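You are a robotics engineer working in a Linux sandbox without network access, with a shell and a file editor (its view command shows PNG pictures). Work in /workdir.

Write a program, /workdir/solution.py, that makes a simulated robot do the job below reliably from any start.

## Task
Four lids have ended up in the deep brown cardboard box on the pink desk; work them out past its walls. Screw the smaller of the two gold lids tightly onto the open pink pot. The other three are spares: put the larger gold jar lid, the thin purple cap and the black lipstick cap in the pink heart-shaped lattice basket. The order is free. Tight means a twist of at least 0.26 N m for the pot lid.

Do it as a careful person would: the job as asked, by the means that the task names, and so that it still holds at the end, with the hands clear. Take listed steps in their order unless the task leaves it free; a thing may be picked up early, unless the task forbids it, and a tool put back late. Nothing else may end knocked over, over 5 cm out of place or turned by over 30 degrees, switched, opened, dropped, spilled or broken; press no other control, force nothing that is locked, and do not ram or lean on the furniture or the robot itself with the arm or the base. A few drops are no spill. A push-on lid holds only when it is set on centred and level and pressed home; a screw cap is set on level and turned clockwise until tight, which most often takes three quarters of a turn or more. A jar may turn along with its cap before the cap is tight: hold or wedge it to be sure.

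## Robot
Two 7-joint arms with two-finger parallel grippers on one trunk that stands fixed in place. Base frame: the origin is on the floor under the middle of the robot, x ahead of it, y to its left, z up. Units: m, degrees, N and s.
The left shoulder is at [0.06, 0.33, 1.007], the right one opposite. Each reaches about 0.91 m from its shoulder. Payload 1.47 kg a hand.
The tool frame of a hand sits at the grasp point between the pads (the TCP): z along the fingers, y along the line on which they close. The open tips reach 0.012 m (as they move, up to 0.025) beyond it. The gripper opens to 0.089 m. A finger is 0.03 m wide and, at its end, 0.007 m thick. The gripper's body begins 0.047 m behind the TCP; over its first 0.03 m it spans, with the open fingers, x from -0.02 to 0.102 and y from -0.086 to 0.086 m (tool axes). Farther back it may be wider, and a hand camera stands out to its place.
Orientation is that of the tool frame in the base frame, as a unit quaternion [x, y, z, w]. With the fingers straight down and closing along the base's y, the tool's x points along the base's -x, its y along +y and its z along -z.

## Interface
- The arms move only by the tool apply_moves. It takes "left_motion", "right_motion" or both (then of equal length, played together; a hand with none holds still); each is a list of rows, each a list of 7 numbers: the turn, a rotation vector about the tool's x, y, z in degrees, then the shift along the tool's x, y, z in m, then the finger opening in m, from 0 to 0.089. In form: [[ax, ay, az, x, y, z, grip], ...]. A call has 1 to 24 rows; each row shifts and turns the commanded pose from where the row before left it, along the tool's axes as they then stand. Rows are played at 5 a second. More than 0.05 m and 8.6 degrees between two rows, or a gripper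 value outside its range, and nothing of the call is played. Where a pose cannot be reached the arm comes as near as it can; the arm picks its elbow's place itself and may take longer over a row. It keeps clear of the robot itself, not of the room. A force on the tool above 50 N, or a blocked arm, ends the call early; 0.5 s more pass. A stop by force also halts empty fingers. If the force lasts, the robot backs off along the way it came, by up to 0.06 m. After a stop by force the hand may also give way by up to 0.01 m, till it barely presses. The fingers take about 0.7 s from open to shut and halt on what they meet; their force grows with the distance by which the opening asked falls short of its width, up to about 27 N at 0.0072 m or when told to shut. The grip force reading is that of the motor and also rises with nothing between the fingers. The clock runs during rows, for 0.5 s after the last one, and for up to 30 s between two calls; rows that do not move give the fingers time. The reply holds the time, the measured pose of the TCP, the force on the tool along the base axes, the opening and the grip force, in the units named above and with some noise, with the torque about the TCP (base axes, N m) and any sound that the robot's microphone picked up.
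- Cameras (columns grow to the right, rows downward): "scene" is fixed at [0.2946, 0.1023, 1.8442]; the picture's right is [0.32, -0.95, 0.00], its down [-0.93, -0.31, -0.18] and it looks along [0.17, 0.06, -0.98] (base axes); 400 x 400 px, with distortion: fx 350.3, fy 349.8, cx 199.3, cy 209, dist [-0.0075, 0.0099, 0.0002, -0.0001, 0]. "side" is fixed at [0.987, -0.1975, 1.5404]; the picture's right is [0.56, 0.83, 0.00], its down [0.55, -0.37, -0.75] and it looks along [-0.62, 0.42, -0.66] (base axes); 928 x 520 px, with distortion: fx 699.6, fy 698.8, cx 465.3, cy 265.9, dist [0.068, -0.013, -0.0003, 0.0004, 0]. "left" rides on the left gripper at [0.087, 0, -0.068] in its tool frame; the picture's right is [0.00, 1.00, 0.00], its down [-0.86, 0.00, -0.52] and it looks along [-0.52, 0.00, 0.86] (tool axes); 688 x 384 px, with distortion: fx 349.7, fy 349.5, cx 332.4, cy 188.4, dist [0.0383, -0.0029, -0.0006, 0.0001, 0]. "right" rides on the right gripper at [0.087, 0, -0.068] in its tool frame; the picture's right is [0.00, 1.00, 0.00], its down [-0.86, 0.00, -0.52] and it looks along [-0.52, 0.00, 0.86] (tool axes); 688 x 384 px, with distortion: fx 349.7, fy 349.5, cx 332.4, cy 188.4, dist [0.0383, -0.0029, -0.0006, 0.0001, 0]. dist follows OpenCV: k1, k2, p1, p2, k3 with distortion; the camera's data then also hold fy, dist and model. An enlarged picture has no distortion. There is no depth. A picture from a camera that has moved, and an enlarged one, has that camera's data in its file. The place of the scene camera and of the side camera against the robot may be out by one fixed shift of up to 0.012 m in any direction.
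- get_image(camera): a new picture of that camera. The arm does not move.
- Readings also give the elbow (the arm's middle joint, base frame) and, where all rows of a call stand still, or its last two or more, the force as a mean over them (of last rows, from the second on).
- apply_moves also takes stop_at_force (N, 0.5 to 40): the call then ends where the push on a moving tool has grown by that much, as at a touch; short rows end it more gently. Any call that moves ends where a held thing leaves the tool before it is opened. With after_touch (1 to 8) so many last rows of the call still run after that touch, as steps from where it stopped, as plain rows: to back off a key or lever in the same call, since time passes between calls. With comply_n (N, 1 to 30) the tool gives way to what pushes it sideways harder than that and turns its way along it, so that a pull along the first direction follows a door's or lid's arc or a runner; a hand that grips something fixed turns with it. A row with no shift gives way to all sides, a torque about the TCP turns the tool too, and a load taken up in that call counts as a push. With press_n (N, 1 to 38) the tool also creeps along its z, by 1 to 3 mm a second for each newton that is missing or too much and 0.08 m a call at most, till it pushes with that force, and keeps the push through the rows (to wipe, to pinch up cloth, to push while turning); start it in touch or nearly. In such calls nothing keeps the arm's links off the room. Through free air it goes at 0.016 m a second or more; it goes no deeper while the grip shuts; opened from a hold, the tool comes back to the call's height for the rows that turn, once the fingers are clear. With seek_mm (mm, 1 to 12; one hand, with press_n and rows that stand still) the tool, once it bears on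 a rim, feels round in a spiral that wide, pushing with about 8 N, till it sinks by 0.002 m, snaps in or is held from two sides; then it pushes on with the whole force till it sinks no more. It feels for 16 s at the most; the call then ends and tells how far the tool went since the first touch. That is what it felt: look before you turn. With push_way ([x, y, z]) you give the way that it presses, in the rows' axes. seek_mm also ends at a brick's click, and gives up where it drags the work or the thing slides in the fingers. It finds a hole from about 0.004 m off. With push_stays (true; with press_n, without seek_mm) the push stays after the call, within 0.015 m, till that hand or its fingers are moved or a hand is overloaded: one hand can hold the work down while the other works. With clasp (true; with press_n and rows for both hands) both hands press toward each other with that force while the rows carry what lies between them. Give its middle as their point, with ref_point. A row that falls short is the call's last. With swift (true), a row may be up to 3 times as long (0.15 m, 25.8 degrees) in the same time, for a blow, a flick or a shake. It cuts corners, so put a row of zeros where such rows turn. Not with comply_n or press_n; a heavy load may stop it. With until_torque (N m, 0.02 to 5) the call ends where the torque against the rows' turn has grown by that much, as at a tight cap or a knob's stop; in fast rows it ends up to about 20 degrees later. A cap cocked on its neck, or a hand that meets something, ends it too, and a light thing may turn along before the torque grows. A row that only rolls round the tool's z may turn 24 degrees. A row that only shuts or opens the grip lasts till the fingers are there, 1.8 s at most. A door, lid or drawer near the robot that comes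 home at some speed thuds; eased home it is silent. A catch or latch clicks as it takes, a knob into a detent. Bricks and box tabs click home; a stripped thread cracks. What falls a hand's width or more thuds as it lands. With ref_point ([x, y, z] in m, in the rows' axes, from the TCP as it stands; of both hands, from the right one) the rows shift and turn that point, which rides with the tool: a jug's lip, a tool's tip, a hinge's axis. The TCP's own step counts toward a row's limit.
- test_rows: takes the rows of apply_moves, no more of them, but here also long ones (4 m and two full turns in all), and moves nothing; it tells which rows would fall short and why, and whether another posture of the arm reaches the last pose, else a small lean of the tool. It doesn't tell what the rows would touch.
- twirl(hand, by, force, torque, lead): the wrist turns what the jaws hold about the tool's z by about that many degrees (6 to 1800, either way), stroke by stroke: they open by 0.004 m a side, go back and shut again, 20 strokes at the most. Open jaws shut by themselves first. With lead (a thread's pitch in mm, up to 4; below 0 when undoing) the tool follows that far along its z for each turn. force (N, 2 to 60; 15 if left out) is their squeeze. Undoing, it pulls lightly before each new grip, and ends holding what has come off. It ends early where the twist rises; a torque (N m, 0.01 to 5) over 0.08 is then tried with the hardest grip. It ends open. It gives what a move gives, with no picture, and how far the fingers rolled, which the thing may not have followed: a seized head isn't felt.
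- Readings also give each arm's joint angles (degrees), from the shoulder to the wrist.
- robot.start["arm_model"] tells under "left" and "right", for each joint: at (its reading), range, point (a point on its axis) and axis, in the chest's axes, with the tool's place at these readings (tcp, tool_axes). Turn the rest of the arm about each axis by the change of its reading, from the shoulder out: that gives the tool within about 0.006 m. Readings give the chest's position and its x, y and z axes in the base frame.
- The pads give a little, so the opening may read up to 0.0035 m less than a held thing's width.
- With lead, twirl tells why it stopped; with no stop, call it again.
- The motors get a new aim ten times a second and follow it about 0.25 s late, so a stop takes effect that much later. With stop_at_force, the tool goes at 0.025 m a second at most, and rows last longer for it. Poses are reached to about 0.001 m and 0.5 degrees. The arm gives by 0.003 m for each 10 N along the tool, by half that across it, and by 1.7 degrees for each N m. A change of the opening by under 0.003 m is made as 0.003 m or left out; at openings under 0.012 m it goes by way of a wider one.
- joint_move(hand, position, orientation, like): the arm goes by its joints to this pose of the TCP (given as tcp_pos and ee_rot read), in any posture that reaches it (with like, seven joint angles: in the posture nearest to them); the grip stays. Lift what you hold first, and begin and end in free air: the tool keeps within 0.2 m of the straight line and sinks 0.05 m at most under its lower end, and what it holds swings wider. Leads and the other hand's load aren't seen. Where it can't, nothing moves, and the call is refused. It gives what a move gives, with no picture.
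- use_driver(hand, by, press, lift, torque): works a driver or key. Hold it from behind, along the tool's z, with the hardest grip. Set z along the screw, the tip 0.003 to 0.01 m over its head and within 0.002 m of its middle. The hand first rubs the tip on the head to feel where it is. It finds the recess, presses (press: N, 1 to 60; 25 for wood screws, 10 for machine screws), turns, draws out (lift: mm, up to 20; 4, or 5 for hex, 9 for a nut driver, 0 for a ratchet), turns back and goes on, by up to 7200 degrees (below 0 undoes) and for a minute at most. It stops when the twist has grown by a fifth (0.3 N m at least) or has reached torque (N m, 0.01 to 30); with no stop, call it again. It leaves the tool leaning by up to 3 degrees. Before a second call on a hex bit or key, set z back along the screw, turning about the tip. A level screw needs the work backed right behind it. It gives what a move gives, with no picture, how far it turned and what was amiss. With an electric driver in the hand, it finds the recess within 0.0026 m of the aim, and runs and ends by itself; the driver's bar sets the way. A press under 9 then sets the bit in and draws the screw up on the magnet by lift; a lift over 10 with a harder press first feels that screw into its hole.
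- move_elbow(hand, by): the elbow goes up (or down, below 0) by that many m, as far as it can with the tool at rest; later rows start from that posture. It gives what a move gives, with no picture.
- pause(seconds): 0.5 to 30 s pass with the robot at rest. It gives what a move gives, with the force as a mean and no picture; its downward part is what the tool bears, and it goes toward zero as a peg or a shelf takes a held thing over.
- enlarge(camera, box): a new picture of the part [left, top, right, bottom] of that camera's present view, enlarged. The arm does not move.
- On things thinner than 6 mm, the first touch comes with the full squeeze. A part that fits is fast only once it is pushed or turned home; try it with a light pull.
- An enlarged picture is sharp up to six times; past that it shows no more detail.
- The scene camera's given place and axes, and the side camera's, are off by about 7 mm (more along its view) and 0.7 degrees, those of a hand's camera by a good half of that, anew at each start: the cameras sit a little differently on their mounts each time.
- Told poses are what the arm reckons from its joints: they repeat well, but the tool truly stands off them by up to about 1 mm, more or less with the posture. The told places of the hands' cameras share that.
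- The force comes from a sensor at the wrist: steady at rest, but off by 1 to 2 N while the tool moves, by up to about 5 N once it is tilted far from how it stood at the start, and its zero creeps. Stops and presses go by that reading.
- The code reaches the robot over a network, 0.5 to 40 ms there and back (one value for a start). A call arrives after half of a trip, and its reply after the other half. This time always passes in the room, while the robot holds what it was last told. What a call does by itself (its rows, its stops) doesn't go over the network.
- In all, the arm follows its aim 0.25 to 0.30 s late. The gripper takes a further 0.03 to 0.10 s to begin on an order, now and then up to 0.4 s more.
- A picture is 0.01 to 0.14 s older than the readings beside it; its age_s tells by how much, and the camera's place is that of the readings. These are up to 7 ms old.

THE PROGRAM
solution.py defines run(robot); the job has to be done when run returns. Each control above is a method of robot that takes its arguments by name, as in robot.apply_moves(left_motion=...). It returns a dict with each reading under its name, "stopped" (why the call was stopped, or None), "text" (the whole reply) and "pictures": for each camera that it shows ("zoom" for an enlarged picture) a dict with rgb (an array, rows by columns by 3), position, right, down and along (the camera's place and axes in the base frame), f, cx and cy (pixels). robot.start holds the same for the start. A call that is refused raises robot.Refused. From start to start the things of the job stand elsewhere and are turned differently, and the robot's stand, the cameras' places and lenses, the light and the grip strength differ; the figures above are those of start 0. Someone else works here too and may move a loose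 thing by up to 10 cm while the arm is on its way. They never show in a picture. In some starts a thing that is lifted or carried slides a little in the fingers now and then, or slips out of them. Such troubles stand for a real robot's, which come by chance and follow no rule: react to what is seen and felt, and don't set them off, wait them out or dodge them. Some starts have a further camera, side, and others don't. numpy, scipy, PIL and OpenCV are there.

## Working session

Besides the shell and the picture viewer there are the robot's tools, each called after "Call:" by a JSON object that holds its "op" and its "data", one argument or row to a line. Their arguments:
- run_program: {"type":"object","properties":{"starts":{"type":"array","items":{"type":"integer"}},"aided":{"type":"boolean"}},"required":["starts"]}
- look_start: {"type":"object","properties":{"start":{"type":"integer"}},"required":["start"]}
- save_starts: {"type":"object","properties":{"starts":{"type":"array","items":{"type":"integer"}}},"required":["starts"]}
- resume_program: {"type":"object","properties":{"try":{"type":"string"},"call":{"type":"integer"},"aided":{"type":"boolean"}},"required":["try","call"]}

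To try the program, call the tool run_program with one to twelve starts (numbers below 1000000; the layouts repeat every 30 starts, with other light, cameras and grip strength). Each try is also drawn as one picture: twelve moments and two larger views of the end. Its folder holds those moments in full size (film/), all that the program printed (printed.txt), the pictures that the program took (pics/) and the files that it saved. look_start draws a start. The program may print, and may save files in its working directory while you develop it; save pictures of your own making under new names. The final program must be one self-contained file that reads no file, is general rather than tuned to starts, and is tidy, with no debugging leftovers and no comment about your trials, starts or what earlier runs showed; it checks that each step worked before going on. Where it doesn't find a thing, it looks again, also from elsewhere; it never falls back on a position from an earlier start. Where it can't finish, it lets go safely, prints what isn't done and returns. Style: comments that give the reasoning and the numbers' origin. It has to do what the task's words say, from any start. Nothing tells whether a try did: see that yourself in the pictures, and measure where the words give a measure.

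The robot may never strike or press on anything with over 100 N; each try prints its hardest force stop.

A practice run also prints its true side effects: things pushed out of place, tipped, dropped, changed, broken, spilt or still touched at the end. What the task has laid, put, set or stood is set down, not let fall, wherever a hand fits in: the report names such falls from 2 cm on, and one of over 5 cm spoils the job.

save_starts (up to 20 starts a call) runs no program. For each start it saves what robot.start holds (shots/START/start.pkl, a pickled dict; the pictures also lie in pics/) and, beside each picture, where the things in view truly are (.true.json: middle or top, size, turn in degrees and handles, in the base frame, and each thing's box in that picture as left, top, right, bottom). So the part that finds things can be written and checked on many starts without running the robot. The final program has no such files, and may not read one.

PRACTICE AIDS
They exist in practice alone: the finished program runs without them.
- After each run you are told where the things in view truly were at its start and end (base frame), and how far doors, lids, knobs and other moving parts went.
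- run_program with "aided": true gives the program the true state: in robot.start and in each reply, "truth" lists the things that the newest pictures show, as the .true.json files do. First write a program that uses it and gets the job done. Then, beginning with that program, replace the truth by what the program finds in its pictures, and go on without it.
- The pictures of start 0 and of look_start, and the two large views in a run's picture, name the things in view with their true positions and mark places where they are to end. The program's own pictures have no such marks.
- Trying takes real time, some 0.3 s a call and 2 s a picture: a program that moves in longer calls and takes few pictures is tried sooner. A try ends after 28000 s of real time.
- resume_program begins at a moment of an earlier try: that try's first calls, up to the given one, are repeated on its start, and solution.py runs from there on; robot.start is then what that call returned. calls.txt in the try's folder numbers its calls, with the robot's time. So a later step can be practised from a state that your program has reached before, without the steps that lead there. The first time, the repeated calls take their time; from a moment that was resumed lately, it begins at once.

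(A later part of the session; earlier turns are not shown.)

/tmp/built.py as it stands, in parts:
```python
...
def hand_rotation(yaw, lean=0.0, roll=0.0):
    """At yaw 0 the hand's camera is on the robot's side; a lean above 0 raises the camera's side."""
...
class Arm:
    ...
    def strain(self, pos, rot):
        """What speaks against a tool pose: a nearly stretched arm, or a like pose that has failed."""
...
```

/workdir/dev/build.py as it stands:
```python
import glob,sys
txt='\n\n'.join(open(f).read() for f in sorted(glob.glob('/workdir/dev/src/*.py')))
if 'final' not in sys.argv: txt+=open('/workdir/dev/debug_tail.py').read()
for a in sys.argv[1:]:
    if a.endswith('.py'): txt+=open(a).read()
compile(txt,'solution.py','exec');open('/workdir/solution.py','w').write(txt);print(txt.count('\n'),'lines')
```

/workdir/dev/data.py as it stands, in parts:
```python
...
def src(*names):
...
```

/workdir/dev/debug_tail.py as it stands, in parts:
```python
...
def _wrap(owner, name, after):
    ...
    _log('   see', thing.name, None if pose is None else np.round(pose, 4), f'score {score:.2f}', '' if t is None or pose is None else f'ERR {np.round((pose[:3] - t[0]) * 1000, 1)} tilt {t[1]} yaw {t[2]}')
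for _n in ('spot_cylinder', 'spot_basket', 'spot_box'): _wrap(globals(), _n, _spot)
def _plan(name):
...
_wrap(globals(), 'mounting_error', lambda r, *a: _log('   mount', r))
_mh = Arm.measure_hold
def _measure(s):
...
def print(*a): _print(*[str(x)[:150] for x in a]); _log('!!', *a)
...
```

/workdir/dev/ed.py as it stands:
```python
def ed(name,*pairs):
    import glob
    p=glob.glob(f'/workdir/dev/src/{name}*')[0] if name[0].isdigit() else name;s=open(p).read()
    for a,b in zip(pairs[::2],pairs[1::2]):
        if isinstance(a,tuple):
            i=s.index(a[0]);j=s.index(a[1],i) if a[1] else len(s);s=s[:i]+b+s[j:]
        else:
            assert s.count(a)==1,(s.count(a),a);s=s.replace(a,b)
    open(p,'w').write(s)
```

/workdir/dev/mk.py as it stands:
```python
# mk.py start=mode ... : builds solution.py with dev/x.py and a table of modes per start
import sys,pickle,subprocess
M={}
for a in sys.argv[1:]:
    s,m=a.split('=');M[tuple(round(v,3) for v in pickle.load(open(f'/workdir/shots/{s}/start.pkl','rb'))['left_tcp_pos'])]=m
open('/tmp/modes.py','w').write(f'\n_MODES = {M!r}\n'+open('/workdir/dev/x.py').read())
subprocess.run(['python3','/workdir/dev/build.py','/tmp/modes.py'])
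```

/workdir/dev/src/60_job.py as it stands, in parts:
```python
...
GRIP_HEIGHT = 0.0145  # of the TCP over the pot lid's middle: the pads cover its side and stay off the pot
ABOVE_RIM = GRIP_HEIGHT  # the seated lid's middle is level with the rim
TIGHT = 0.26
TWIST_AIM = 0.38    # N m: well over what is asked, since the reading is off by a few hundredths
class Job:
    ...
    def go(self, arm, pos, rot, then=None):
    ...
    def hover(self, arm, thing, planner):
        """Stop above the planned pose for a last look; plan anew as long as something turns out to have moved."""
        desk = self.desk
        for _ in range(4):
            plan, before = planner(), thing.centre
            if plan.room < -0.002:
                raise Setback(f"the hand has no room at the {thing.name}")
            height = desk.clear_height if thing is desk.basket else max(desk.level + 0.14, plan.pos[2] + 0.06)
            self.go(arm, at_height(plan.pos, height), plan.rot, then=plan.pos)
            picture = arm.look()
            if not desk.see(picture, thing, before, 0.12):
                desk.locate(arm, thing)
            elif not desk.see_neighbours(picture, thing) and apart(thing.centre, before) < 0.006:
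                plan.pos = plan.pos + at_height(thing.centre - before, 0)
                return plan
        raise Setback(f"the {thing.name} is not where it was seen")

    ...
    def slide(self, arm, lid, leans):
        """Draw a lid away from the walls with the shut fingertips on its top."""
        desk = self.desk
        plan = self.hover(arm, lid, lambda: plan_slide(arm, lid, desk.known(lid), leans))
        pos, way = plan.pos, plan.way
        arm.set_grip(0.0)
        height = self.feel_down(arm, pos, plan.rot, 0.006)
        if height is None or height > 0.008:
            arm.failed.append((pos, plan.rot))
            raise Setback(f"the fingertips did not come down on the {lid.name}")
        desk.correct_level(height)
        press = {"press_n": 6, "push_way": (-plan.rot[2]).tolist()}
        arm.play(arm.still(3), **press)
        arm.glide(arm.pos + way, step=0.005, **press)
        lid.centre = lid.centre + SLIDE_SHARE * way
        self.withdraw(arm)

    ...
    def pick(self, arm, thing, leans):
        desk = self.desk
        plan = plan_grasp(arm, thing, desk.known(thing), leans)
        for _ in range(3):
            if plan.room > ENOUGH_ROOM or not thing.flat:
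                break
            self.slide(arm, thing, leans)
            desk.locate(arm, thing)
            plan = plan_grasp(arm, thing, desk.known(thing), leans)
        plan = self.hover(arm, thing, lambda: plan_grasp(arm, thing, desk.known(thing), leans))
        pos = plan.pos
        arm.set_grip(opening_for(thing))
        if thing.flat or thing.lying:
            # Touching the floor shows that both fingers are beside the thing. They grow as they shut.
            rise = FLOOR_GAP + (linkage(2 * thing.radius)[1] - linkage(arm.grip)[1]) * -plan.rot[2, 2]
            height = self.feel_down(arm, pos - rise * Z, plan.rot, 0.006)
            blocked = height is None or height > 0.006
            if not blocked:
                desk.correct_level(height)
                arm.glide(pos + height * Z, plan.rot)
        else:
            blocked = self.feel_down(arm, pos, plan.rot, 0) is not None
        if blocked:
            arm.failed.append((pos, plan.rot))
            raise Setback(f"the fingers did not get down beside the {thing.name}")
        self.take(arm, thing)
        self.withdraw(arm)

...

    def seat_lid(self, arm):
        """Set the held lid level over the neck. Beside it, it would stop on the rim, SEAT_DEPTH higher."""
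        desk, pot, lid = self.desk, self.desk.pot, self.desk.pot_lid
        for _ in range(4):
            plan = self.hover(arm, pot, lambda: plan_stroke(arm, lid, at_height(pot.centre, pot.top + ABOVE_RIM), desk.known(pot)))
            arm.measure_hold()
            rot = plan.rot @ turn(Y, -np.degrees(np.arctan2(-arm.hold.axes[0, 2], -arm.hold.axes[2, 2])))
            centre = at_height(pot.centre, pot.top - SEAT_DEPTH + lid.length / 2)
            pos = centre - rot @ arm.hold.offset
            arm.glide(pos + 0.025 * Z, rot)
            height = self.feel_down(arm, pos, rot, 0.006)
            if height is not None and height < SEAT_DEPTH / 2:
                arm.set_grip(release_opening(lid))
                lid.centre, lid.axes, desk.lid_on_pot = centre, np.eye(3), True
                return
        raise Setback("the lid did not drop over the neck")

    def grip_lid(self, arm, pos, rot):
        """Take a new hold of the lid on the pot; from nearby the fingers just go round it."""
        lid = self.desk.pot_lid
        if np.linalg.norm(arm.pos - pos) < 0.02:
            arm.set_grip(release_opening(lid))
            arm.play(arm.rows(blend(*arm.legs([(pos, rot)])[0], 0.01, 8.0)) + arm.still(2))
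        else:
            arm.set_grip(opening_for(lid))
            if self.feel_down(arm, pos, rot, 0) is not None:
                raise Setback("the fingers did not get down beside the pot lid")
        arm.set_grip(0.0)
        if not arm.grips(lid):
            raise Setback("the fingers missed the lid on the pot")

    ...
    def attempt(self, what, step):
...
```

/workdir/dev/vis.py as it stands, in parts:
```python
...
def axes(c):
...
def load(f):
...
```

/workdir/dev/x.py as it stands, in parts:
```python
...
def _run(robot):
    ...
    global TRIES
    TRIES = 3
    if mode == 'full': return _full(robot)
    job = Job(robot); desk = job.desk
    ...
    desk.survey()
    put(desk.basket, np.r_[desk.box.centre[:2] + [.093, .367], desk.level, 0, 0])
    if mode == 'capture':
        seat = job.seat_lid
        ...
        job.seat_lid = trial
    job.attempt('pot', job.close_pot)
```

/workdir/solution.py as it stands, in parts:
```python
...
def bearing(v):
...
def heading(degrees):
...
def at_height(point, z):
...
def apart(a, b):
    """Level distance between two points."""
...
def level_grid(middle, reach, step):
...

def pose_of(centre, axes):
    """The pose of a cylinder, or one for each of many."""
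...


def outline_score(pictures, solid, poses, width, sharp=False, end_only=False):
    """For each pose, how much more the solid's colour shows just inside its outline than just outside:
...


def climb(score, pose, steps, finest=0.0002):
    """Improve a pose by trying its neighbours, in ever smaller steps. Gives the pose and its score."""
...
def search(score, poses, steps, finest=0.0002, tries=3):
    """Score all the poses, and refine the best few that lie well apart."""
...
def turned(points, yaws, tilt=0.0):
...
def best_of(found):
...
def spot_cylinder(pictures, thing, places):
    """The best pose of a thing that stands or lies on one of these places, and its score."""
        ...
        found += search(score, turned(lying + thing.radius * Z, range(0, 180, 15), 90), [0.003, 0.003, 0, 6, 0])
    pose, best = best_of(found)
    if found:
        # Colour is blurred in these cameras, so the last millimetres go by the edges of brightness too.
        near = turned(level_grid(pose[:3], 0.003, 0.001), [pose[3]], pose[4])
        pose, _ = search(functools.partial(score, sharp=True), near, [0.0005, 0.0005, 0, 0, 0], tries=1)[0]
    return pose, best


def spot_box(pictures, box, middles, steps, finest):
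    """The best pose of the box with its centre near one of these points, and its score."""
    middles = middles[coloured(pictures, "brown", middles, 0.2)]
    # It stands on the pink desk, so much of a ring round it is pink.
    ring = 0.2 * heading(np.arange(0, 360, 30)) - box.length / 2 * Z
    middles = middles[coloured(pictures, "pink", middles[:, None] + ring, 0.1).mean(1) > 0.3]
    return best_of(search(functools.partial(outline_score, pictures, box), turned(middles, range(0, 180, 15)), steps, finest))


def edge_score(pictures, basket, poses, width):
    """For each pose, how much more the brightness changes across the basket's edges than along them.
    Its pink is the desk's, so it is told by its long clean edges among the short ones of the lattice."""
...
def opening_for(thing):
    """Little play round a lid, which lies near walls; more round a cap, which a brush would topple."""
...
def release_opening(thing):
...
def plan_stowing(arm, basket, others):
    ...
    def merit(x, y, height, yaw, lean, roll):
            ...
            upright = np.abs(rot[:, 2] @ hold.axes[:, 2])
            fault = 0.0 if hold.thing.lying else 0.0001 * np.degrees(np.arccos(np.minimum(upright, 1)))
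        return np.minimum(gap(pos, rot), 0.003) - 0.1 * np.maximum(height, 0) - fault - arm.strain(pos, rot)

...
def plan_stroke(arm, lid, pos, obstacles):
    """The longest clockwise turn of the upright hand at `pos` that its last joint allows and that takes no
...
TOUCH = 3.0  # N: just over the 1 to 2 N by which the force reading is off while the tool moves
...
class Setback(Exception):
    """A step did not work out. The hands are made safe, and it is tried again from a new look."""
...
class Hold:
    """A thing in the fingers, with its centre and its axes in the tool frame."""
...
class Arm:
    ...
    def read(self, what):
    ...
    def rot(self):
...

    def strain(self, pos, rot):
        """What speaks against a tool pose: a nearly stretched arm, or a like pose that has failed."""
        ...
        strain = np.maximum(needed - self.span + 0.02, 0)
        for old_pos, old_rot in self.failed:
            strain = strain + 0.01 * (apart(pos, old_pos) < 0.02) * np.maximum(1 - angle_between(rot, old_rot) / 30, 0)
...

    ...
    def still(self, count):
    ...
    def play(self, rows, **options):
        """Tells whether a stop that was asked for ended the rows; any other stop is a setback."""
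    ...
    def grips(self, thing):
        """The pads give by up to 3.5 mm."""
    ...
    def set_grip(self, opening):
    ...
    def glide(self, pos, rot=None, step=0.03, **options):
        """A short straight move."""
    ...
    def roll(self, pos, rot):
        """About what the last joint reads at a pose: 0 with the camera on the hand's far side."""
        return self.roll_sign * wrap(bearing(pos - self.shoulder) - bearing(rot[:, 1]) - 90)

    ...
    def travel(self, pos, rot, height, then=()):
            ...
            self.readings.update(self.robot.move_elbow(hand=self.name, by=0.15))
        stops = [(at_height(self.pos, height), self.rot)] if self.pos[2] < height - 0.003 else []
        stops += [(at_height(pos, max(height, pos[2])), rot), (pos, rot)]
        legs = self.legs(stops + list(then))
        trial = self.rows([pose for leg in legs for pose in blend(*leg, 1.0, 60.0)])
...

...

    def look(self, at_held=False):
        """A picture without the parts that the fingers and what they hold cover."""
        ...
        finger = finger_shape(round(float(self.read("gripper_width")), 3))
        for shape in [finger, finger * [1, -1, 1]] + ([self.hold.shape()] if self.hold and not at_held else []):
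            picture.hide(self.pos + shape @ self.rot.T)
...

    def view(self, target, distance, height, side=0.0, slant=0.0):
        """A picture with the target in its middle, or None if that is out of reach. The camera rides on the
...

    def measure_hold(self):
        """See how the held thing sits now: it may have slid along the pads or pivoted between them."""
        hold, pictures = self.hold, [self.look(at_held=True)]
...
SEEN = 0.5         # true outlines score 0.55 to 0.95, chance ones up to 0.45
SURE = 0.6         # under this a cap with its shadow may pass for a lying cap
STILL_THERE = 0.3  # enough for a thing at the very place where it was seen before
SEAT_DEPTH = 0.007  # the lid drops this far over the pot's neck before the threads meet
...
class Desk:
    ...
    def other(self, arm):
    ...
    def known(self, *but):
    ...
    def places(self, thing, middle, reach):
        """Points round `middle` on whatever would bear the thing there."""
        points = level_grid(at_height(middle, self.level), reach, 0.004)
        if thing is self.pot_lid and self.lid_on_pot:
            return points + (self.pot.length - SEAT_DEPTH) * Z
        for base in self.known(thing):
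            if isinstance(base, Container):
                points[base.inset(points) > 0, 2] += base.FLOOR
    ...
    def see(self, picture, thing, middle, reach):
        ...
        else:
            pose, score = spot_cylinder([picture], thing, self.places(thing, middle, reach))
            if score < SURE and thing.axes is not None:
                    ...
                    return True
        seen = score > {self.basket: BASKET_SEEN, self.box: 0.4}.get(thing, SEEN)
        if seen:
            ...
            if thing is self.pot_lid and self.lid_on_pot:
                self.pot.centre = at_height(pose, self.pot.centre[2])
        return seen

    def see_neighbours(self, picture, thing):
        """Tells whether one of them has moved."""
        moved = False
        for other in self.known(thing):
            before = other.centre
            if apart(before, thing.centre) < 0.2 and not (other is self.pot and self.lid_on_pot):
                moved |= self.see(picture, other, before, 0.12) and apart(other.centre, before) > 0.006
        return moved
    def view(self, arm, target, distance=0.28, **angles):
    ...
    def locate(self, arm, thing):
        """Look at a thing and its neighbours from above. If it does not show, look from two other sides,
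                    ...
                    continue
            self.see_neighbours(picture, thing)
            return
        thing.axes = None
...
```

```bash
cd /workdir && python3 dev/lg.py 18 1 '> stow' s 30;echo; python3 dev/lg.py 18 3 '> stow' s 50 | grep -v "see box None"
```

```text
> stow jar lid
 #52 t67.7 move_ l n0 {'by': 0.15} p[0.3405,0.329,1.197] a[180. -0. 0.] F[0.1,-0.4,0.3] w0.089 g0.1 J7 13.9 e[-0.04 0.41 1.28] 
 see basket [ 0.7118 0.3367 0.7741 180.25 0. ] score 0.43 ERR [ -1.2 -0.3 -61.9] tilt 0 yaw -90.0
> pick left jar lid 
 plan_grasp [0.6467 0.0215 0.8019] [211. 30. 0.] room 0.0031 None
> slide left jar lid 
 plan_shift [ 0.0116 -0.0146 0. ]
 plan_slide [0.6406 0.0219 0.8164] [0. 0. 0.] room 0.0120 [ 0.0162 -0.0203 0. ]
 see box [ 0.6708 -0.0031 0.8191 88.5 0. ] score 0.21 ERR [50.7 26.9 -0.9] tilt 0 yaw -90.0
 see lipstick cap [ 0.5829 -0.0299 0.7991 0. 0. ] score 0.64 ERR [-2.1 0.1 -0.9] tilt 0 yaw -90.0
 #68 t98.0 apply l n12 sf p[0.641,0.0217,0.8171] a[360. 0. 0.] F[0.4,0.1,0.8] w0.0 g16.9 J7 -150.7 e[0.28 0.22 1.17] STOP touch
 level +0.0007 -> 0.7748
 #73 test left row 1,2,3 (row 1: the arm is stretched; short by 0.009 m and 0.0 degrees; another posture of the arm reaches the last pose)
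 #74 test left row 1,2 (row 1: the arm is stretched; short by 0.009 m and 0.0 degrees; another posture of the arm reaches the last pose)
 #75 test left row 1,2 (row 1: the arm is stretched; short by 0.009 m and 0.0 degrees; another posture of the arm reaches the last pose)
 #76 test left row 1,2 (row 1: the arm is stretched; short by 0.009 m and 0.0 degrees; another posture of the arm reaches the last pose)
 #77 test left row 1,2 (row 1: the arm is stretched; short by 0.009 m and 0.0 degrees; another posture of the arm reaches the last pose)
 #78 test left row 1,2,3 (row 1: the arm is stretched; short by 0.009 m and 0.0 degrees; another posture of the arm reaches the last pose)
 #79 test left row 1,2,3 (row 1: the arm is stretched; short by 0.009 m and 0.0 degrees; another posture of the arm reaches the last pose)
 #80 test left row 1,2,3 (row 1: the arm is stretched; short by 0.009 m and 0.0 degrees; another posture of the arm reaches the last pose)
 #81 test left row 1,2,3 (row 1: the arm is stretched; short by 0.009 m and 0.0 degrees; another posture of the arm reaches the last pose)
 #82 test left row 1,2,3,4 (row 1: the arm is stretched; short by 0.009 m and 0.0 degrees; another posture of the arm reaches the last pose)
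 #83 test left row 1,2,3 (row 1: the arm is stretched; short by 0.009 m and 0.0 degrees; another posture of the arm reaches the last pose)
 #84 test left row 1 (row 1: the arm is stretched; short by 0.009 m and 0.0 degrees; another posture of the arm reaches the last pose)
 #85 test left row 1 (row 1: the arm is stretched; short by 0.009 m and 0.0 degrees; another posture of the arm reaches the last pose)
 #86 test left row 1 (row 1: the arm is stretched; short by 0.009 m and 0.0 degrees; another posture of the arm reaches the last pose)
 #87 test left row 1 (row 1: the arm is stretched; short by 0.009 m and 0.0 degrees; another posture of the arm reaches the last pose)
 #88 test left row 1,2 (row 1: the arm is stretched; short by 0.009 m and 0.0 degrees; another posture of the arm reaches the last pose)
 #89 test left row 1,2 (row 1: the arm is stretched; short by 0.009 m and 0.0 degrees; another posture of the arm reaches the last pose)
 #90 test left row 1,2 (row 1: the arm is stretched; short by 0.009 m and 0.0 degrees; another posture of the arm reaches the last pose)

> stow jar lid
 see basket [ 0.6117 0.3865 0.7724 180.125 0. ] score 0.45 ERR [ -1.3 -0.5 -63.6] tilt 0 yaw -90.0
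 see pot [0.3669 0.0309 0.7944 0. 0. ] score 0.33 ERR [-0.1 0.9 -2.6] tilt 0 yaw -108.0
 see lipstick cap [0.4827 0.0192 0.7974 0. 0. ] score 0.77 ERR [-2.3 -0.8 -2.6] tilt 0 yaw -90.0
 see purple cap [0.4729 0.0796 0.8059 0. 0. ] score 0.93 ERR [-2.1 -0.4 -2.1] tilt 0 yaw -90.0
> pick left jar lid 
 plan_grasp [0.5461 0.071 0.8001] [211. 30. 0.] room 0.0031 None
> slide left jar lid 
 plan_shift [ 0.0118 -0.0153 0. ]
 plan_slide [0.5393 0.071 0.8146] [0. 0. 0.] room 0.0120 [ 0.0164 -0.0213 0. ]
 see box [ 0.5764 0.0481 0.8174 88.1875 0. ] score 0.20 ERR [56.4 28.1 -2.6] tilt 0 yaw -90.0
 see pot None score 0.00 
 #69 t100.3 apply l n11 sf p[0.5402,0.072,0.8166] a[ 0. 0. -0.] F[0.1,0.3,1.1] w0.0 g14.6 J7 -162.2 e[0.19 0.21 1.25] STOP touch
 level +0.0020 -> 0.7743
 see jar lid [0.5557 0.0539 0.7853 0. 0. ] score 0.69 ERR [-2.3 -1.1 -0.7] tilt 0 yaw -90.0
 see pot [0.3681 0.03 0.7963 0. 0. ] score 0.30 ERR [ 1.1 -0. -0.7] tilt 0 yaw -108.0
 plan_grasp [0.5583 0.0549 0.8023] [201. 32. 0.] room 0.0092 None
 plan_grasp [0.5583 0.0549 0.8023] [201. 32. 0.] room 0.0092 None
 see box [ 0.5187 0.0194 0.8193 -0.3125 0. ] score 0.47 ERR [-1.3 -0.6 -0.7] tilt 0 yaw -90.0
 see pot None score 0.00 
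 see pot lid [0.5634 0.0606 0.7993 0. 0. ] score 0.40 ERR [ 13.4 100.6 13.3] tilt 0 yaw -90.0
 see lipstick cap [ 0.4722 0.0844 0.7893 117.75 90. ] score 0.41 ERR [-12.8 64.4 -10.7] tilt 0 yaw -90.0
 see purple cap [ 0.4626 0.0814 0.7863 169.875 90. ] score 0.75 ERR [-12.4 1.4 -21.7] tilt 0 yaw -90.0
 plan_grasp [0.5591 0.0546 0.8023] [200. 32. 0.] room 0.0090 None
 see box [ 0.5189 0.0188 0.8193 -0.125 0. ] score 0.46 ERR [-1.1 -1.2 -0.7] tilt 0 yaw -90.0
 see pot None score 0.00 
 see pot lid [0.5637 0.0608 0.7993 0. 0. ] score 0.40 ERR [ 13.7 100.8 13.3] tilt 0 yaw -90.0
 see lipstick cap [ 0.4779 0.0712 0.7893 30.75 90. ] score 0.31 ERR [ -7.1 51.2 -10.7] tilt 0 yaw -90.0
 see purple cap [ 0.4521 0.0836 0.7863 166.5 90. ] score 0.66 ERR [-22.9 3.6 -21.7] tilt 0 yaw -90.0
 plan_grasp [0.5591 0.0546 0.8023] [200. 32. 0.] room 0.0091 None
 see box [ 0.5192 0.0198 0.8193 -0.75 0. ] score 0.47 ERR [-0.8 -0.2 -0.7] tilt 0 yaw -90.0
 see pot None score 0.00 
 see pot lid [0.5633 0.0608 0.7993 0. 0. ] score 0.41 ERR [ 13.3 100.8 13.3] tilt 0 yaw -90.0
 see lipstick cap [ 0.4739 0.0727 0.7893 36. 90. ] score 0.31 ERR [-11.1 52.7 -10.7] tilt 0 yaw -90.0
 see purple cap [ 0.4618 0.0829 0.7863 163.125 90. ] score 0.74 ERR [-13.2 2.9 -21.7] tilt 0 yaw -90.0
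 plan_grasp [0.5592 0.0544 0.8023] [201. 32. 0.] room 0.0091 None
 see box [ 0.5189 0.0189 0.8193 -0.0625 0. ] score 0.45 ERR [-1.1 -1.1 -0.7] tilt 0 yaw -90.0
 see pot None score 0.00 
 see pot lid [0.5637 0.0608 0.7993 0. 0. ] score 0.41 ERR [ 13.7 100.8 13.3] tilt 0 yaw -90.0
 see lipstick cap [ 0.4729 0.0844 0.7893 117. 90. ] score 0.40 ERR [-12.1 64.4 -10.7] tilt 0 yaw -90.0
 see purple cap [ 0.4517 0.0825 0.7863 171.375 90. ] score 0.65 ERR [-23.3 2.5 -21.7] tilt 0 yaw -90.0
!! put the jar lid in the basket: the jar lid is not where it was seen
> make_safe 
> stow jar lid
 see jar lid [0.5555 0.054 0.7853 0. 0. ] score 0.71 ERR [-2.5 -1. -0.7] tilt 0 yaw -90.0
 see pot [0.3677 0.0304 0.7963 0. 0. ] score 0.30 ERR [ 0.7 0.4 -0.7] tilt 0 yaw -108.0
> pick left jar lid 
 plan_grasp [0.5582 0.0551 0.8023] [201. 32. 0.] room 0.0094 None
 plan_grasp [0.5582 0.0551 0.8023] [201. 32. 0.] room 0.0094 None
 see box [ 0.5187 0.0195 0.8193 -0.6875 0. ] score 0.47 ERR [-1.3 -0.5 -0.7] tilt 0 yaw -90.0
```

```bash
cd /workdir && grep -h "  hold" runs/016_start0/log.txt runs/017_start0/log.txt | cut -c1-170; for s in 1 3; do grep -o "#[0-9]* t[0-9.]* \|H\[.*\]/[0-9]*/[0-9]*" runs/018_start$s/log.txt | grep -B1 H | tr '\n' ' ' | sed 's/--//g; s/  */ /g' | cut -c1-900; echo; done;  python3 dev/lg.py 18 9 '> seat_lid' s 60 | grep -v "see \(box\|jar\|lip\|purple\)" | tail -22 | head -16
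```

```text
   hold jar lid [-0.0116  0.      0.0124] -> [-0.0131  0.      0.0118] pivot 0.9 tilt 34.0 TRUE [-0.0135 -0.0003  0.0086] tilt 33 
   hold jar lid [-0.0103 -0.      0.0131] -> [-0.0125  0.      0.0177] pivot 13.1 tilt 19.0 TRUE [-0.0103 -0.0008  0.0125] tilt 32 0.6409534173916644
   hold jar lid [-0.0114  0.      0.0132] -> [-0.0177  0.      0.0234] pivot 8.4 tilt 30.0 TRUE [-0.0123  0.0003  0.0125] tilt 38 0.7052014488884326
   hold purple cap [-0.0003 -0.      0.039 ] -> [-0.0032  0.      0.0536] pivot 1.7 tilt 2.0 TRUE [-0.0007  0.0003  0.0488] tilt 0 0.4374788694918202
#200 t176.4 H[-1.5 0.8 -0.7]/0/0 

#119 t175.1 H[ 1.7 -0.5 -0.4]/0/0 #121 t181.2 H[ 0.7 0.3 -0.9]/28/28 #122 t183.0 H[ 0.7 0.1 -0.9]/34/34 #124 t185.2 H[ 0.1 0.1 -0.8]/33/33 #125 t191.9 H[-0.1 1.1 -1. ]/33/33 #126 t194.4 H[ 0. 0.9 -0.7]/34/34 #143 t225.2 H[ 1.6 -0. -1.8]/1/0 

 plan_stroke [ 0.3751 -0.0368 0.8334] [208. 0. 0.] room 0.0112 60
 hold pot lid [-0.0073 0. 0.0261] -> [-0.0083 0. 0.0268] pivot 0.7 tilt 27.0 TRUE [ 0.001 -0.0001 0.016 ] tilt 4 
 #80 t128.2 apply r n11 sf p[0.371,-0.038,0.8507] a[208. 27. 0.] F[0.0,-0.3,0.0] w0.0605 g26.2 J7 48.4 e[ 0.07 -0.31 1.3 ] H[ 8.9 0.6 -11.2]/21/0 STOP touch
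!! pot: the lid did not drop over the neck
> make_safe 
> put_back right
 #84 t140.6 apply r n13 sf p[0.5233,-0.0296,0.8049] a[308. 0. -1.] F[0.3,-0.1,0.7] w0.0599 g25.1 J7 -101.7 e[ 0.2 -0.21 1.24] H[ 7.6 0.4 -10.9]/5/27 STOP touch
> close_pot 
> pick right pot lid 
 plan_grasp [ 0.5236 -0.0299 0.8025] [307. 0. 0.] room 0.0120 None
 plan_grasp [ 0.5236 -0.0299 0.8025] [307. 0. 0.] room 0.0120 None
 see pot [ 0.406 -0.1141 0.7969 0. 0. ] score 0.40 ERR [ 30. -78.1 -0.1] tilt 0 yaw 148.0
 #96 t165.7 apply r n11 sf p[0.5232,-0.0293,0.7966] a[307. 0. 0.] F[0.5,0.1,0.6] w0.074 g0.6 J7 -101.1 e[ 0.2 -0.21 1.24] STOP touch
 level +0.0004 -> 0.7753
> seat_lid right
 plan_stroke [ 0.3758 -0.0367 0.8338] [208. 0. 0.] room 0.0106 60
```

```bash
cd /workdir && grep -B1 -m1 "#73" runs/018_start1/log.txt | head -1 | cut -c1-200; grep "#72 " runs/018_start1/log.txt | cut -c1-200;  python3 - <<'E'
import sys;sys.path.insert(0,'/workdir/dev')
from data import *
st=pickle.load(open('/workdir/shots/1/start.pkl','rb'))
S=src()
class R: start=st
a=S.Arm(R,dict(st),'left');print(a.span,a.wrist_back,a.wrist_aside,a.shoulder)
for p in ([.657,.001,1.005],[.657,.001,.915],[.713,.39,1.005],[.713,.39,.985],[.713,.29,.985],[.813,.187,.985]):
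    print(p,[round(float(a.strain(np.array(p),S.hand_rotation(0,l))),3) for l in (0,-5,-10,-20)])
E
```

```text
> locate  left jar lid
  #72 t104.8 apply l n3  p[0.6566, 0.0015, 0.9129] a[360.  -0.   0.] F[0.0, 0.1, 0.5] T[-0.02, 0.01, 0.0] w0.089 g0.1 J7 -149.8 e[0.28 0.21 1.16]   
0.6488121162145295 0.24680494000000003 0.0760100405899431 [0.0601 0.33   1.007 ]
[0.657, 0.001, 1.005] [0.024, 0.005, 0.0, 0.0]
[0.657, 0.001, 0.915] [0.0, 0.0, 0.0, 0.0]
[0.713, 0.39, 1.005] [0.0, 0.0, 0.0, 0.0]
[0.713, 0.39, 0.985] [0.0, 0.0, 0.0, 0.0]
[0.713, 0.29, 0.985] [0.0, 0.0, 0.0, 0.0]
[0.813, 0.187, 0.985] [0.097, 0.075, 0.053, 0.01]
```

```bash
cd /workdir && cat > /tmp/e.py <<'E'
import sys;sys.path.insert(0,'/workdir/dev')
from ed import ed
ed('25',
('''def pose_of(''','''def outline_score('''),'',
('''    pose, best = best_of(found)
    if found:''','''def spot_box('''),'''    pose, best = best_of(found)
    return (sharpen(pictures, thing, pose) if found else None), best


def spot_again(pictures, thing):
    """The best pose of a thing right by its last one, and its score."""
    along = thing.axes[:, 2]
    last = np.r_[thing.centre, bearing(along), 90 * thing.lying]
    pose, score = climb(functools.partial(thing_score, pictures, thing), last, [0.002, 0.002, 0, 4 * thing.lying, 0])
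    return sharpen(pictures, thing, pose), score * (apart(pose, last) < 0.006)


def sharpen(pictures, thing, pose):
    """Colour is blurred in these cameras, so the last millimetres go by the edges of brightness too."""
    near = turned(level_grid(pose[:3], 0.003, 0.001), [pose[3]], pose[4])
    return search(functools.partial(thing_score, pictures, thing, sharp=True), near, [0.0005, 0.0005, 0, 0, 0], tries=1)[0][0]


''')
ed('30','''            fault = 0.0 if hold.thing.lying else''','''            fault = 0.0 if abs(hold.axes[2, 2]) < 0.7 else''')
ed('40',
('''
    def measure_hold(self):''',None),'',
('''    def strain(self''','''        for old_pos'''),'''    def stretch(self, pos, rot):
        """By how much a tool pose takes the arm nearer than 2 cm to its full length."""
        along = rot[..., 2]
        wrist = pos - self.wrist_back * along - self.shoulder
        needed = np.hypot(np.linalg.norm(np.cross(wrist, along), axis=-1) - self.wrist_aside, (wrist * along).sum(-1))
        return np.maximum(needed - self.span + 0.02, 0)

    def above(self, pos, rot, height):
        """The place at this height over a tool pose, drawn in toward the shoulder if it is out of reach."""
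        high = at_height(pos, max(height, pos[2]))
        return high - 1.2 * self.stretch(high, rot) * heading(bearing(high - self.shoulder))

    def strain(self, pos, rot):
        """What speaks against a tool pose: a stretched arm, a last joint near its end, a like pose that has failed."""
        strain = self.stretch(pos, rot) + 0.00002 * np.maximum(np.abs(self.roll(pos, rot)) - 110, 0)
''',
'''bearing(rot[:, 1]) - 90)''','''bearing(rot[..., 1]) - 90)''',
'''        stops = [(at_height(self.pos, height), self.rot)] if self.pos[2] < height - 0.003 else []
        stops += [(at_height(pos, max(height, pos[2])), rot), (pos, rot)]
''','''        stops = [(self.above(self.pos, self.rot, height), self.rot)] if self.pos[2] < height - 0.003 else []
        stops += [(self.above(pos, rot, height), rot)] * bool(pos[2] < height - 0.003) + [(pos, rot)]
''',
'''    def look(self, at_held=False):''','''    def look(self):''',
'''if self.hold and not at_held else''','''if self.hold else''')
ed('50',
'''SURE = 0.6         # under this a cap with its shadow may pass for a lying cap
''','',
'''        if thing is self.pot_lid and self.lid_on_pot:
            return points + (self.pot.length - SEAT_DEPTH) * Z
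''','''        on_pot = points + (self.pot.length - SEAT_DEPTH) * Z
''',
'''        return points

    def see(''','''        return np.vstack([points, on_pot]) if thing is self.pot_lid and self.lid_on_pot else points

    def see(''',
('''            pose, score = spot_cylinder([picture], thing, self.places''','''        seen = score >'''),
'''            pose, score = (None, 0.0) if thing.axes is None else spot_again([picture], thing)
            if STILL_THERE < score <= SEEN:  # partly hidden, so the older place is the better one
                return True
            if score <= SEEN:
                pose, score = spot_cylinder([picture], thing, self.places(thing, middle, reach))
''',
'''                self.pot.centre = at_height(pose, self.pot.centre[2])
''','''                self.lid_on_pot = pose[2] > self.level + self.pot.length / 2
                if self.lid_on_pot:
                    self.pot.centre = at_height(pose, self.pot.centre[2])
''',
('''    def see_neighbours(''','''    def view(self'''),'',
'''            self.see_neighbours(picture, thing)
''','''            for other in self.known(thing):
                if apart(other.centre, place) < 0.16 and not (other is self.pot and self.lid_on_pot):
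                    self.see(picture, other, other.centre, 0.12)
''')
ed('60',
'''            self.go(arm, at_height(plan.pos, height), plan.rot, then=plan.pos)
            picture = arm.look()
            if not desk.see(picture, thing, before, 0.12):
                desk.locate(arm, thing)
            elif not desk.see_neighbours(picture, thing) and apart(thing.centre, before) < 0.006:
                plan.pos = plan.pos + at_height(thing.centre - before, 0)
                return plan
''','''            self.go(arm, arm.above(plan.pos, plan.rot, height), plan.rot, then=plan.pos)
            if desk.see(arm.look(), thing, before, 0.12) and np.linalg.norm(thing.centre - before) < 0.006:
                plan.pos = plan.pos + at_height(thing.centre - before, 0)
                return plan
            desk.locate(arm, thing)
''',
'''        if blocked:
            arm.failed.append((pos, plan.rot))
''','''        if blocked:
            arm.failed.append((pos, plan.rot))
            thing.axes = None
''',
'''        arm.set_grip(0.0)
        if not arm.grips(thing):
            arm.set_grip(opening_for(thing))
            raise Setback(f"the fingers missed the {thing.name}")
        offset = (thing.centre - arm.pos) @ arm.rot * [1, 0, 1]  # the pads centre it between them
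        arm.hold = Hold(thing, offset, arm.rot.T @ thing.axes, (arm.pos, arm.rot))
        thing.axes = None
''','''        arm.set_grip(0.0)
        axes, thing.axes = thing.axes, None
        if not arm.grips(thing):
            arm.set_grip(opening_for(thing))
            raise Setback(f"the fingers missed the {thing.name}")
        offset = (thing.centre - arm.pos) @ arm.rot * [1, 0, 1]  # the pads centre it between them
        arm.hold = Hold(thing, offset, arm.rot.T @ axes, (arm.pos, arm.rot))
''',
('''    def seat_lid(self''','''    def grip_lid('''),'''    def seat_lid(self, arm):
        """Set the held lid over the neck. It has 2 mm of play there; further off, one side of it stops on the
        rim, and the wrist's torque tells which side and so which way it has to go."""
        desk, pot, lid = self.desk, self.desk.pot, self.desk.pot_lid
        plan = self.hover(arm, pot, lambda: plan_stroke(arm, lid, at_height(pot.centre, pot.top + GRIP_HEIGHT), desk.known(pot)))
        pos = at_height(pot.centre, pot.top - SEAT_DEPTH + lid.length / 2) - plan.rot @ arm.hold.offset
        arm.glide(pos + 0.022 * Z, plan.rot)
        free_force, free_torque = arm.read("wrist_force"), arm.read("wrist_torque")
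        for _ in range(8):
            if not arm.glide(pos - 0.006 * Z, plan.rot, step=0.003, stop_at_force=TOUCH):
                raise Setback("the lid did not meet the pot")
            arm.play(arm.still(4), press_n=4)
            low = arm.pos
            contact = np.cross(arm.read("wrist_force") - free_force, arm.read("wrist_torque") - free_torque)
            if low[2] > pos[2] + SEAT_DEPTH / 2:
                # A lid that has slid down in the fingers stops early too, but it lifts the pot (1 N) with it.
                arm.glide(low + 0.004 * Z, plan.rot)
                if arm.read("wrist_force")[2] > free_force[2] - 0.5:
                    pos = pos + 0.002 * heading(bearing(contact))
                    arm.glide(at_height(pos, arm.pos[2]), plan.rot)
                    continue
                arm.glide(low, plan.rot)
            arm.set_grip(release_opening(lid))
            lid.centre, lid.axes, desk.lid_on_pot = at_height(lid.centre, pot.top - SEAT_DEPTH + lid.length / 2), np.eye(3), True
            return
        raise Setback("the lid did not drop over the neck")

''',
'''ABOVE_RIM = GRIP_HEIGHT  # the seated lid's middle is level with the rim
''','')
ed('/workdir/dev/debug_tail.py',
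('''_mh = Arm.measure_hold''','''_wrap(Desk, 'correct_level\''''),'',
'''('spot_cylinder', 'spot_basket', 'spot_box')''','''('spot_cylinder', 'spot_again', 'spot_basket', 'spot_box')''')
s=open('/workdir/dev/x.py').read();i=s.index("    if mode == 'capture'");j=s.index("    job.attempt(")
open('/workdir/dev/x.py','w').write(s[:i]+'''    if mode == 'off':
        seat = job.seat_lid
        def trial(arm):
            arm.hold.offset = arm.hold.offset + [.004, .003, -.005]
            return seat(arm)
        job.seat_lid = trial
'''+s[j:])
E
python3 /tmp/e.py && python3 dev/mk.py 9=pot 5=off 22=pot 14=off; sed -n '/def seat_lid/,/def grip_lid/p' dev/src/60_job.py >/dev/null; python3 -m pyflakes solution.py 2>&1 | head
```

```text
1472 lines
python3.13: No module named pyflakes
```

```bash
cd /workdir && python3 - <<'E'
s=open('/workdir/dev/x.py').read();i=s.index("    if mode == 'off'");j=s.index("    job.attempt(")
open('/workdir/dev/x.py','w').write(s[:i]+'''    if mode == 'off':
        hover = job.hover
        def trial(arm, thing, planner):
            plan = hover(arm, thing, planner)
            if thing is desk.pot:
                thing.centre = thing.centre + [.004, .003, 0]; arm.hold.offset = arm.hold.offset + [0, 0, -.005]
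            return plan
        job.hover = trial
'''+s[j:])
E
python3 dev/mk.py 9=pot 5=off 22=pot 14=off
```

```text
1474 lines
```

Call:
{"op": "run_program", "data": {
  "starts": [1,9,5,22],
  "aided": true
}}

```text
start 1: the program ran to its end; ended at 674 s after 414 calls; force stops 0; side effects: none; picture: runs/019_start1/film.png
truly, at the start (base frame, m): rose balm pot middle [0.441, -0.032, 0.797], turned 54.0 degrees; jar lid middle [0.645, 0.02, 0.786], turned -90.0 degrees; lattice basket top [0.713, 0.337, 0.779], turned -90.0 degrees; lipstick cap middle [0.585, -0.03, 0.8], turned -90.0 degrees; marker cap middle [0.575, 0.03, 0.808], turned -90.0 degrees; gold hair clip middle [0.445, 0.182, 0.78], turned -2.0 degrees; open mailing box middle [0.62, -0.03, 0.82], turned -90.0 degrees; finger ring middle [0.529, 0.201, 0.798], turned -79.0 degrees; finger ring middle [0.527, 0.232, 0.798], turned -84.0 degrees; finger ring middle [0.527, 0.263, 0.798], turned -93.0 degrees; finger ring middle [0.527, 0.294, 0.798], turned -94.0 degrees; finger ring middle [0.525, 0.321, 0.798], turned -78.0 degrees; pot lid middle [0.65, -0.09, 0.786], turned -90.0 degrees
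truly, at the end (base frame, m): rose balm pot middle [0.443, -0.03, 0.797], turned 57.0 degrees; jar lid middle [0.712, 0.354, 0.786], turned 51.0 degrees; lattice basket top [0.713, 0.338, 0.779], turned -89.0 degrees; lipstick cap middle [0.722, 0.298, 0.8], turned 98.0 degrees; marker cap middle [0.575, 0.028, 0.808], turned -90.0 degrees; finger ring middle [0.521, 0.351, 0.798], turned -88.0 degrees; finger ring middle [0.525, 0.321, 0.798], turned -78.0 degrees; finger ring middle [0.527, 0.294, 0.798], turned -94.0 degrees; finger ring middle [0.527, 0.263, 0.798], turned -93.0 degrees
truly, parts that move: card terminal ok key slides from 0 (shut) to 3 (open) mm: -0 at the start, -0 to -0 on the way, -0 at the end; calculator seven key slides from 0 (shut) to 3 (open) mm: -0 at the start, -0 to -0 on the way, -0 at the end; calculator clear key slides from 0 (shut) to 3 (open) mm: -0 at the start, -0 to -0 on the way, -0 at the end; calculator one key slides from 0 (shut) to 3 (open) mm: -0 at the start, -0 to -0 on the way, -0 at the end; calculator four key slides from 0 (shut) to 3 (open) mm: -0 at the start, -0 to -0 on the way, -0 at the end; calculator zero key slides from 0 (shut) to 3 (open) mm: -0 at the start, -0 to -0 on the way, -0 at the end; calculator two key slides from 0 (shut) to 3 (open) mm: -0 at the start, -0 to -0 on the way, -0 at the end; calculator five key slides from 0 (shut) to 3 (open) mm: -0 at the start, -0 to -0 on the way, -0 at the end
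put the lipstick cap in the basket: the lipstick cap is not in the basket
put the lipstick cap in the basket: the left arm cannot take up the planned pose
put the lipstick cap in the basket: the left arm cannot take up the planned pose
NOT DONE: put the lipstick cap in the basket
put the purple cap in the basket: the purple cap did not go down into the basket
put the purple cap in the basket: the purple cap did not go down into the basket
put the purple cap in the basket: the purple cap did not go down into the basket
NOT DONE: put the purple cap in the basket
screw the lid onto the pot: the twist only reached 0.17 N m

start 9: the program ran to its end; ended at 279 s after 170 calls; force stops 0; side effects: none; picture: runs/019_start9/film.png
truly, at the start (base frame, m): rose balm pot middle [0.376, -0.036, 0.797], turned 148.0 degrees; jar lid middle [0.545, 0.07, 0.786], turned -90.0 degrees; lattice basket top [0.613, 0.387, 0.779], turned -90.0 degrees; lipstick cap middle [0.485, 0.02, 0.8], turned -90.0 degrees; marker cap middle [0.475, 0.08, 0.808], turned -90.0 degrees; finger ring middle [0.429, 0.251, 0.798], turned -79.0 degrees; gold hair clip middle [0.345, 0.232, 0.78], turned -2.0 degrees; finger ring middle [0.427, 0.282, 0.798], turned -84.0 degrees; finger ring middle [0.472, 0.257, 0.798], turned -82.0 degrees; finger ring middle [0.427, 0.313, 0.798], turned -93.0 degrees; finger ring middle [0.468, 0.284, 0.798], turned -81.0 degrees; finger ring middle [0.469, 0.314, 0.798], turned -80.0 degrees; finger ring middle [0.427, 0.344, 0.798], turned -94.0 degrees; ring tray middle [0.446, 0.329, 0.791], turned -87.0 degrees; finger ring middle [0.464, 0.347, 0.798], turned -79.0 degrees; finger ring middle [0.425, 0.371, 0.798], turned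 -78.0 degrees
truly, at the end (base frame, m): rose balm pot middle [0.385, -0.034, 0.797], turned 140.0 degrees; jar lid middle [0.545, 0.07, 0.786], turned -90.0 degrees; lattice basket top [0.613, 0.387, 0.779], turned -90.0 degrees; lipstick cap middle [0.485, 0.02, 0.8], turned -90.0 degrees; marker cap middle [0.475, 0.08, 0.808], turned -90.0 degrees; pot lid middle [0.385, -0.034, 0.819], turned 107.0 degrees; open mailing box middle [0.52, 0.02, 0.82], turned -90.0 degrees; gold hair clip middle [0.345, 0.232, 0.78], turned -2.0 degrees; finger ring middle [0.429, 0.251, 0.798], turned -79.0 degrees; finger ring middle [0.427, 0.282, 0.798], turned -84.0 degrees; finger ring middle [0.472, 0.257, 0.798], turned -82.0 degrees; finger ring middle [0.468, 0.284, 0.798], turned -81.0 degrees; finger ring middle [0.427, 0.313, 0.798], turned -93.0 degrees; finger ring middle [0.469, 0.314, 0.798], turned -80.0 degrees; ring tray middle [0.446, 0.329, 0.791], turned -87.0 degrees; finger ring middle [0.427, 0.344, 0.798], turned -94.0 degrees
truly, parts that move: calculator seven key slides from 0 (shut) to 3 (open) mm: -0 at the start, -0 to -0 on the way, -0 at the end; calculator clear key slides from 0 (shut) to 3 (open) mm: -0 at the start, -0 to -0 on the way, -0 at the end; calculator one key slides from 0 (shut) to 3 (open) mm: -0 at the start, -0 to -0 on the way, -0 at the end; calculator four key slides from 0 (shut) to 3 (open) mm: -0 at the start, -0 to -0 on the way, -0 at the end; calculator zero key slides from 0 (shut) to 3 (open) mm: -0 at the start, -0 to -0 on the way, -0 at the end; calculator two key slides from 0 (shut) to 3 (open) mm: -0 at the start, -0 to -0 on the way, -0 at the end; calculator five key slides from 0 (shut) to 3 (open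) mm: -0 at the start, -0 to -0 on the way, -0 at the end; calculator eight key slides from 0 (shut) to 3 (open) mm: -0 at the start, -0 to -0 on the way, -0 at the end
pot: stopped in row 3 (left hand): the arm was blocked; the commanded pose is now the measured one
pot: stopped in row 3 (left hand): the arm was blocked (forearm on something outside); the commanded pose is now the measured one
pot: stopped in row 21 (left hand): the arm was blocked; the commanded pose is now the measured one
NOT DONE: pot

start 5: the program ran to its end; ended at 260 s after 160 calls; force stops 0; side effects: none; picture: runs/019_start5/film.png
truly, at the start (base frame, m): rose balm pot middle [0.466, 0.038, 0.797], turned -59.0 degrees; jar lid middle [0.645, -0.03, 0.786], turned -90.0 degrees; lattice basket top [0.713, 0.287, 0.779], turned -90.0 degrees; lipstick cap middle [0.585, -0.08, 0.8], turned -90.0 degrees; marker cap middle [0.575, -0.02, 0.808], turned -90.0 degrees; gold hair clip middle [0.445, 0.132, 0.78], turned -2.0 degrees; finger ring middle [0.527, 0.182, 0.798], turned -84.0 degrees; finger ring middle [0.527, 0.213, 0.798], turned -93.0 degrees; open mailing box middle [0.62, -0.08, 0.82], turned -90.0 degrees; finger ring middle [0.529, 0.151, 0.798], turned -79.0 degrees; finger ring middle [0.527, 0.244, 0.798], turned -94.0 degrees; finger ring middle [0.525, 0.271, 0.798], turned -78.0 degrees
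truly, at the end (base frame, m): rose balm pot middle [0.47, 0.044, 0.797], turned -67.0 degrees; jar lid middle [0.645, -0.03, 0.786], turned -90.0 degrees; lattice basket top [0.713, 0.287, 0.779], turned -90.0 degrees; lipstick cap middle [0.585, -0.08, 0.8], turned -90.0 degrees; marker cap middle [0.575, -0.02, 0.808], turned -90.0 degrees; pot lid middle [0.47, 0.044, 0.817], turned -4.0 degrees; gold hair clip middle [0.445, 0.132, 0.78], turned -2.0 degrees; finger ring middle [0.529, 0.151, 0.798], turned -79.0 degrees; finger ring middle [0.527, 0.182, 0.798], turned -84.0 degrees; finger ring middle [0.572, 0.157, 0.798], turned -82.0 degrees; finger ring middle [0.568, 0.184, 0.798], turned -81.0 degrees; finger ring middle [0.527, 0.213, 0.798], turned -93.0 degrees; open mailing box middle [0.62, -0.08, 0.82], turned -90.0 degrees; finger ring middle [0.569, 0.214, 0.798], turned -80.0 degrees; ring tray middle [0.546, 0.229, 0.791], turned -87.0 degrees; finger ring middle [0.527, 0.244, 0.798], turned -94.0 degrees
truly, parts that move: calculator seven key slides from 0 (shut) to 3 (open) mm: -0 at the start, -0 to -0 on the way, -0 at the end; calculator clear key slides from 0 (shut) to 3 (open) mm: -0 at the start, -0 to -0 on the way, -0 at the end; calculator one key slides from 0 (shut) to 3 (open) mm: -0 at the start, -0 to -0 on the way, -0 at the end; calculator four key slides from 0 (shut) to 3 (open) mm: -0 at the start, -0 to -0 on the way, -0 at the end; calculator zero key slides from 0 (shut) to 3 (open) mm: -0 at the start, -0 to -0 on the way, -0 at the end; calculator two key slides from 0 (shut) to 3 (open) mm: -0 at the start, -0 to -0 on the way, -0 at the end; calculator five key slides from 0 (shut) to 3 (open) mm: -0 at the start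, -0 to -0 on the way, -0 at the end; calculator eight key slides from 0 (shut) to 3 (open) mm: -0 at the start, -0 to -0 on the way, -0 at the end
pot: stopped in row 23 (left hand): the arm was blocked (forearm on something outside); the commanded pose is now the measured one

start 22: the program ran to its end; ended at 322 s after 183 calls; force stops 0; side effects: none; picture: runs/019_start22/film.png
truly, at the start (base frame, m): rose balm pot middle [0.407, -0.239, 0.797], turned 55.0 degrees; jar lid middle [0.595, -0.03, 0.786], turned -90.0 degrees; lattice basket top [0.663, 0.287, 0.779], turned -90.0 degrees; lipstick cap middle [0.535, -0.08, 0.8], turned -90.0 degrees; marker cap middle [0.525, -0.02, 0.808], turned -90.0 degrees; finger ring middle [0.479, 0.152, 0.798], turned -79.0 degrees; gold hair clip middle [0.395, 0.132, 0.78], turned -2.0 degrees; finger ring middle [0.477, 0.182, 0.798], turned -84.0 degrees; finger ring middle [0.522, 0.157, 0.798], turned -82.0 degrees; finger ring middle [0.477, 0.213, 0.798], turned -93.0 degrees; finger ring middle [0.518, 0.184, 0.798], turned -81.0 degrees; finger ring middle [0.477, 0.244, 0.798], turned -94.0 degrees; finger ring middle [0.519, 0.214, 0.798], turned -80.0 degrees; ring tray middle [0.496, 0.229, 0.791], turned -87.0 degrees; finger ring middle [0.513, 0.247, 0.798], turned -79.0 degrees; finger ring middle [0.475, 0.271, 0.798], turned -78.0 degrees
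truly, at the end (base frame, m): rose balm pot middle [0.41, -0.236, 0.797], turned 46.0 degrees; jar lid middle [0.595, -0.03, 0.786], turned -90.0 degrees; lattice basket top [0.663, 0.287, 0.779], turned -90.0 degrees; lipstick cap middle [0.535, -0.08, 0.8], turned -90.0 degrees; marker cap middle [0.525, -0.02, 0.808], turned -90.0 degrees; pot lid middle [0.41, -0.236, 0.817], turned 45.0 degrees; open mailing box middle [0.57, -0.08, 0.82], turned -90.0 degrees; pink desk upper left drawer middle [0.531, -0.149, 0.671], slid to 0.0 (shut 0.0, open 0.22); gold hair clip middle [0.395, 0.132, 0.78], turned -2.0 degrees; finger ring middle [0.479, 0.152, 0.798], turned -79.0 degrees; finger ring middle [0.522, 0.157, 0.798], turned -82.0 degrees; finger ring middle [0.477, 0.182, 0.798], turned -84.0 degrees; pink desk lower left drawer middle [0.531, -0.15, 0.582], slid to 0.0 (shut 0.0, open 0.22); finger ring middle [0.518, 0.184, 0.798], turned -81.0 degrees; finger ring middle [0.477, 0.213, 0.798], turned -93.0 degrees; finger ring middle [0.519, 0.214, 0.798], turned -80.0 degrees
truly, parts that move: pink desk upper left drawer slides from 0 (shut) to 220 (open) mm: 0 at the start, 0 to 0 on the way, 0 at the end; calculator seven key slides from 0 (shut) to 3 (open) mm: -0 at the start, -0 to -0 on the way, -0 at the end; calculator clear key slides from 0 (shut) to 3 (open) mm: -0 at the start, -0 to -0 on the way, -0 at the end; calculator one key slides from 0 (shut) to 3 (open) mm: -0 at the start, -0 to -0 on the way, -0 at the end; calculator four key slides from 0 (shut) to 3 (open) mm: -0 at the start, -0 to -0 on the way, -0 at the end; calculator zero key slides from 0 (shut) to 3 (open) mm: -0 at the start, -0 to -0 on the way, -0 at the end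; calculator two key slides from 0 (shut) to 3 (open) mm: -0 at the start, -0 to -0 on the way, -0 at the end; calculator five key slides from 0 (shut) to 3 (open) mm: -0 at the start, -0 to -0 on the way, -0 at the end
pot: stopped in row 2 (left hand): the arm was blocked (upper arm on something outside); the commanded pose is now the measured one
pot: stopped in row 2 (left hand): the arm was blocked; the commanded pose is now the measured one
pot: stopped in row 1 (left hand): the arm was blocked; the commanded pose is now the measured one
NOT DONE: pot
```

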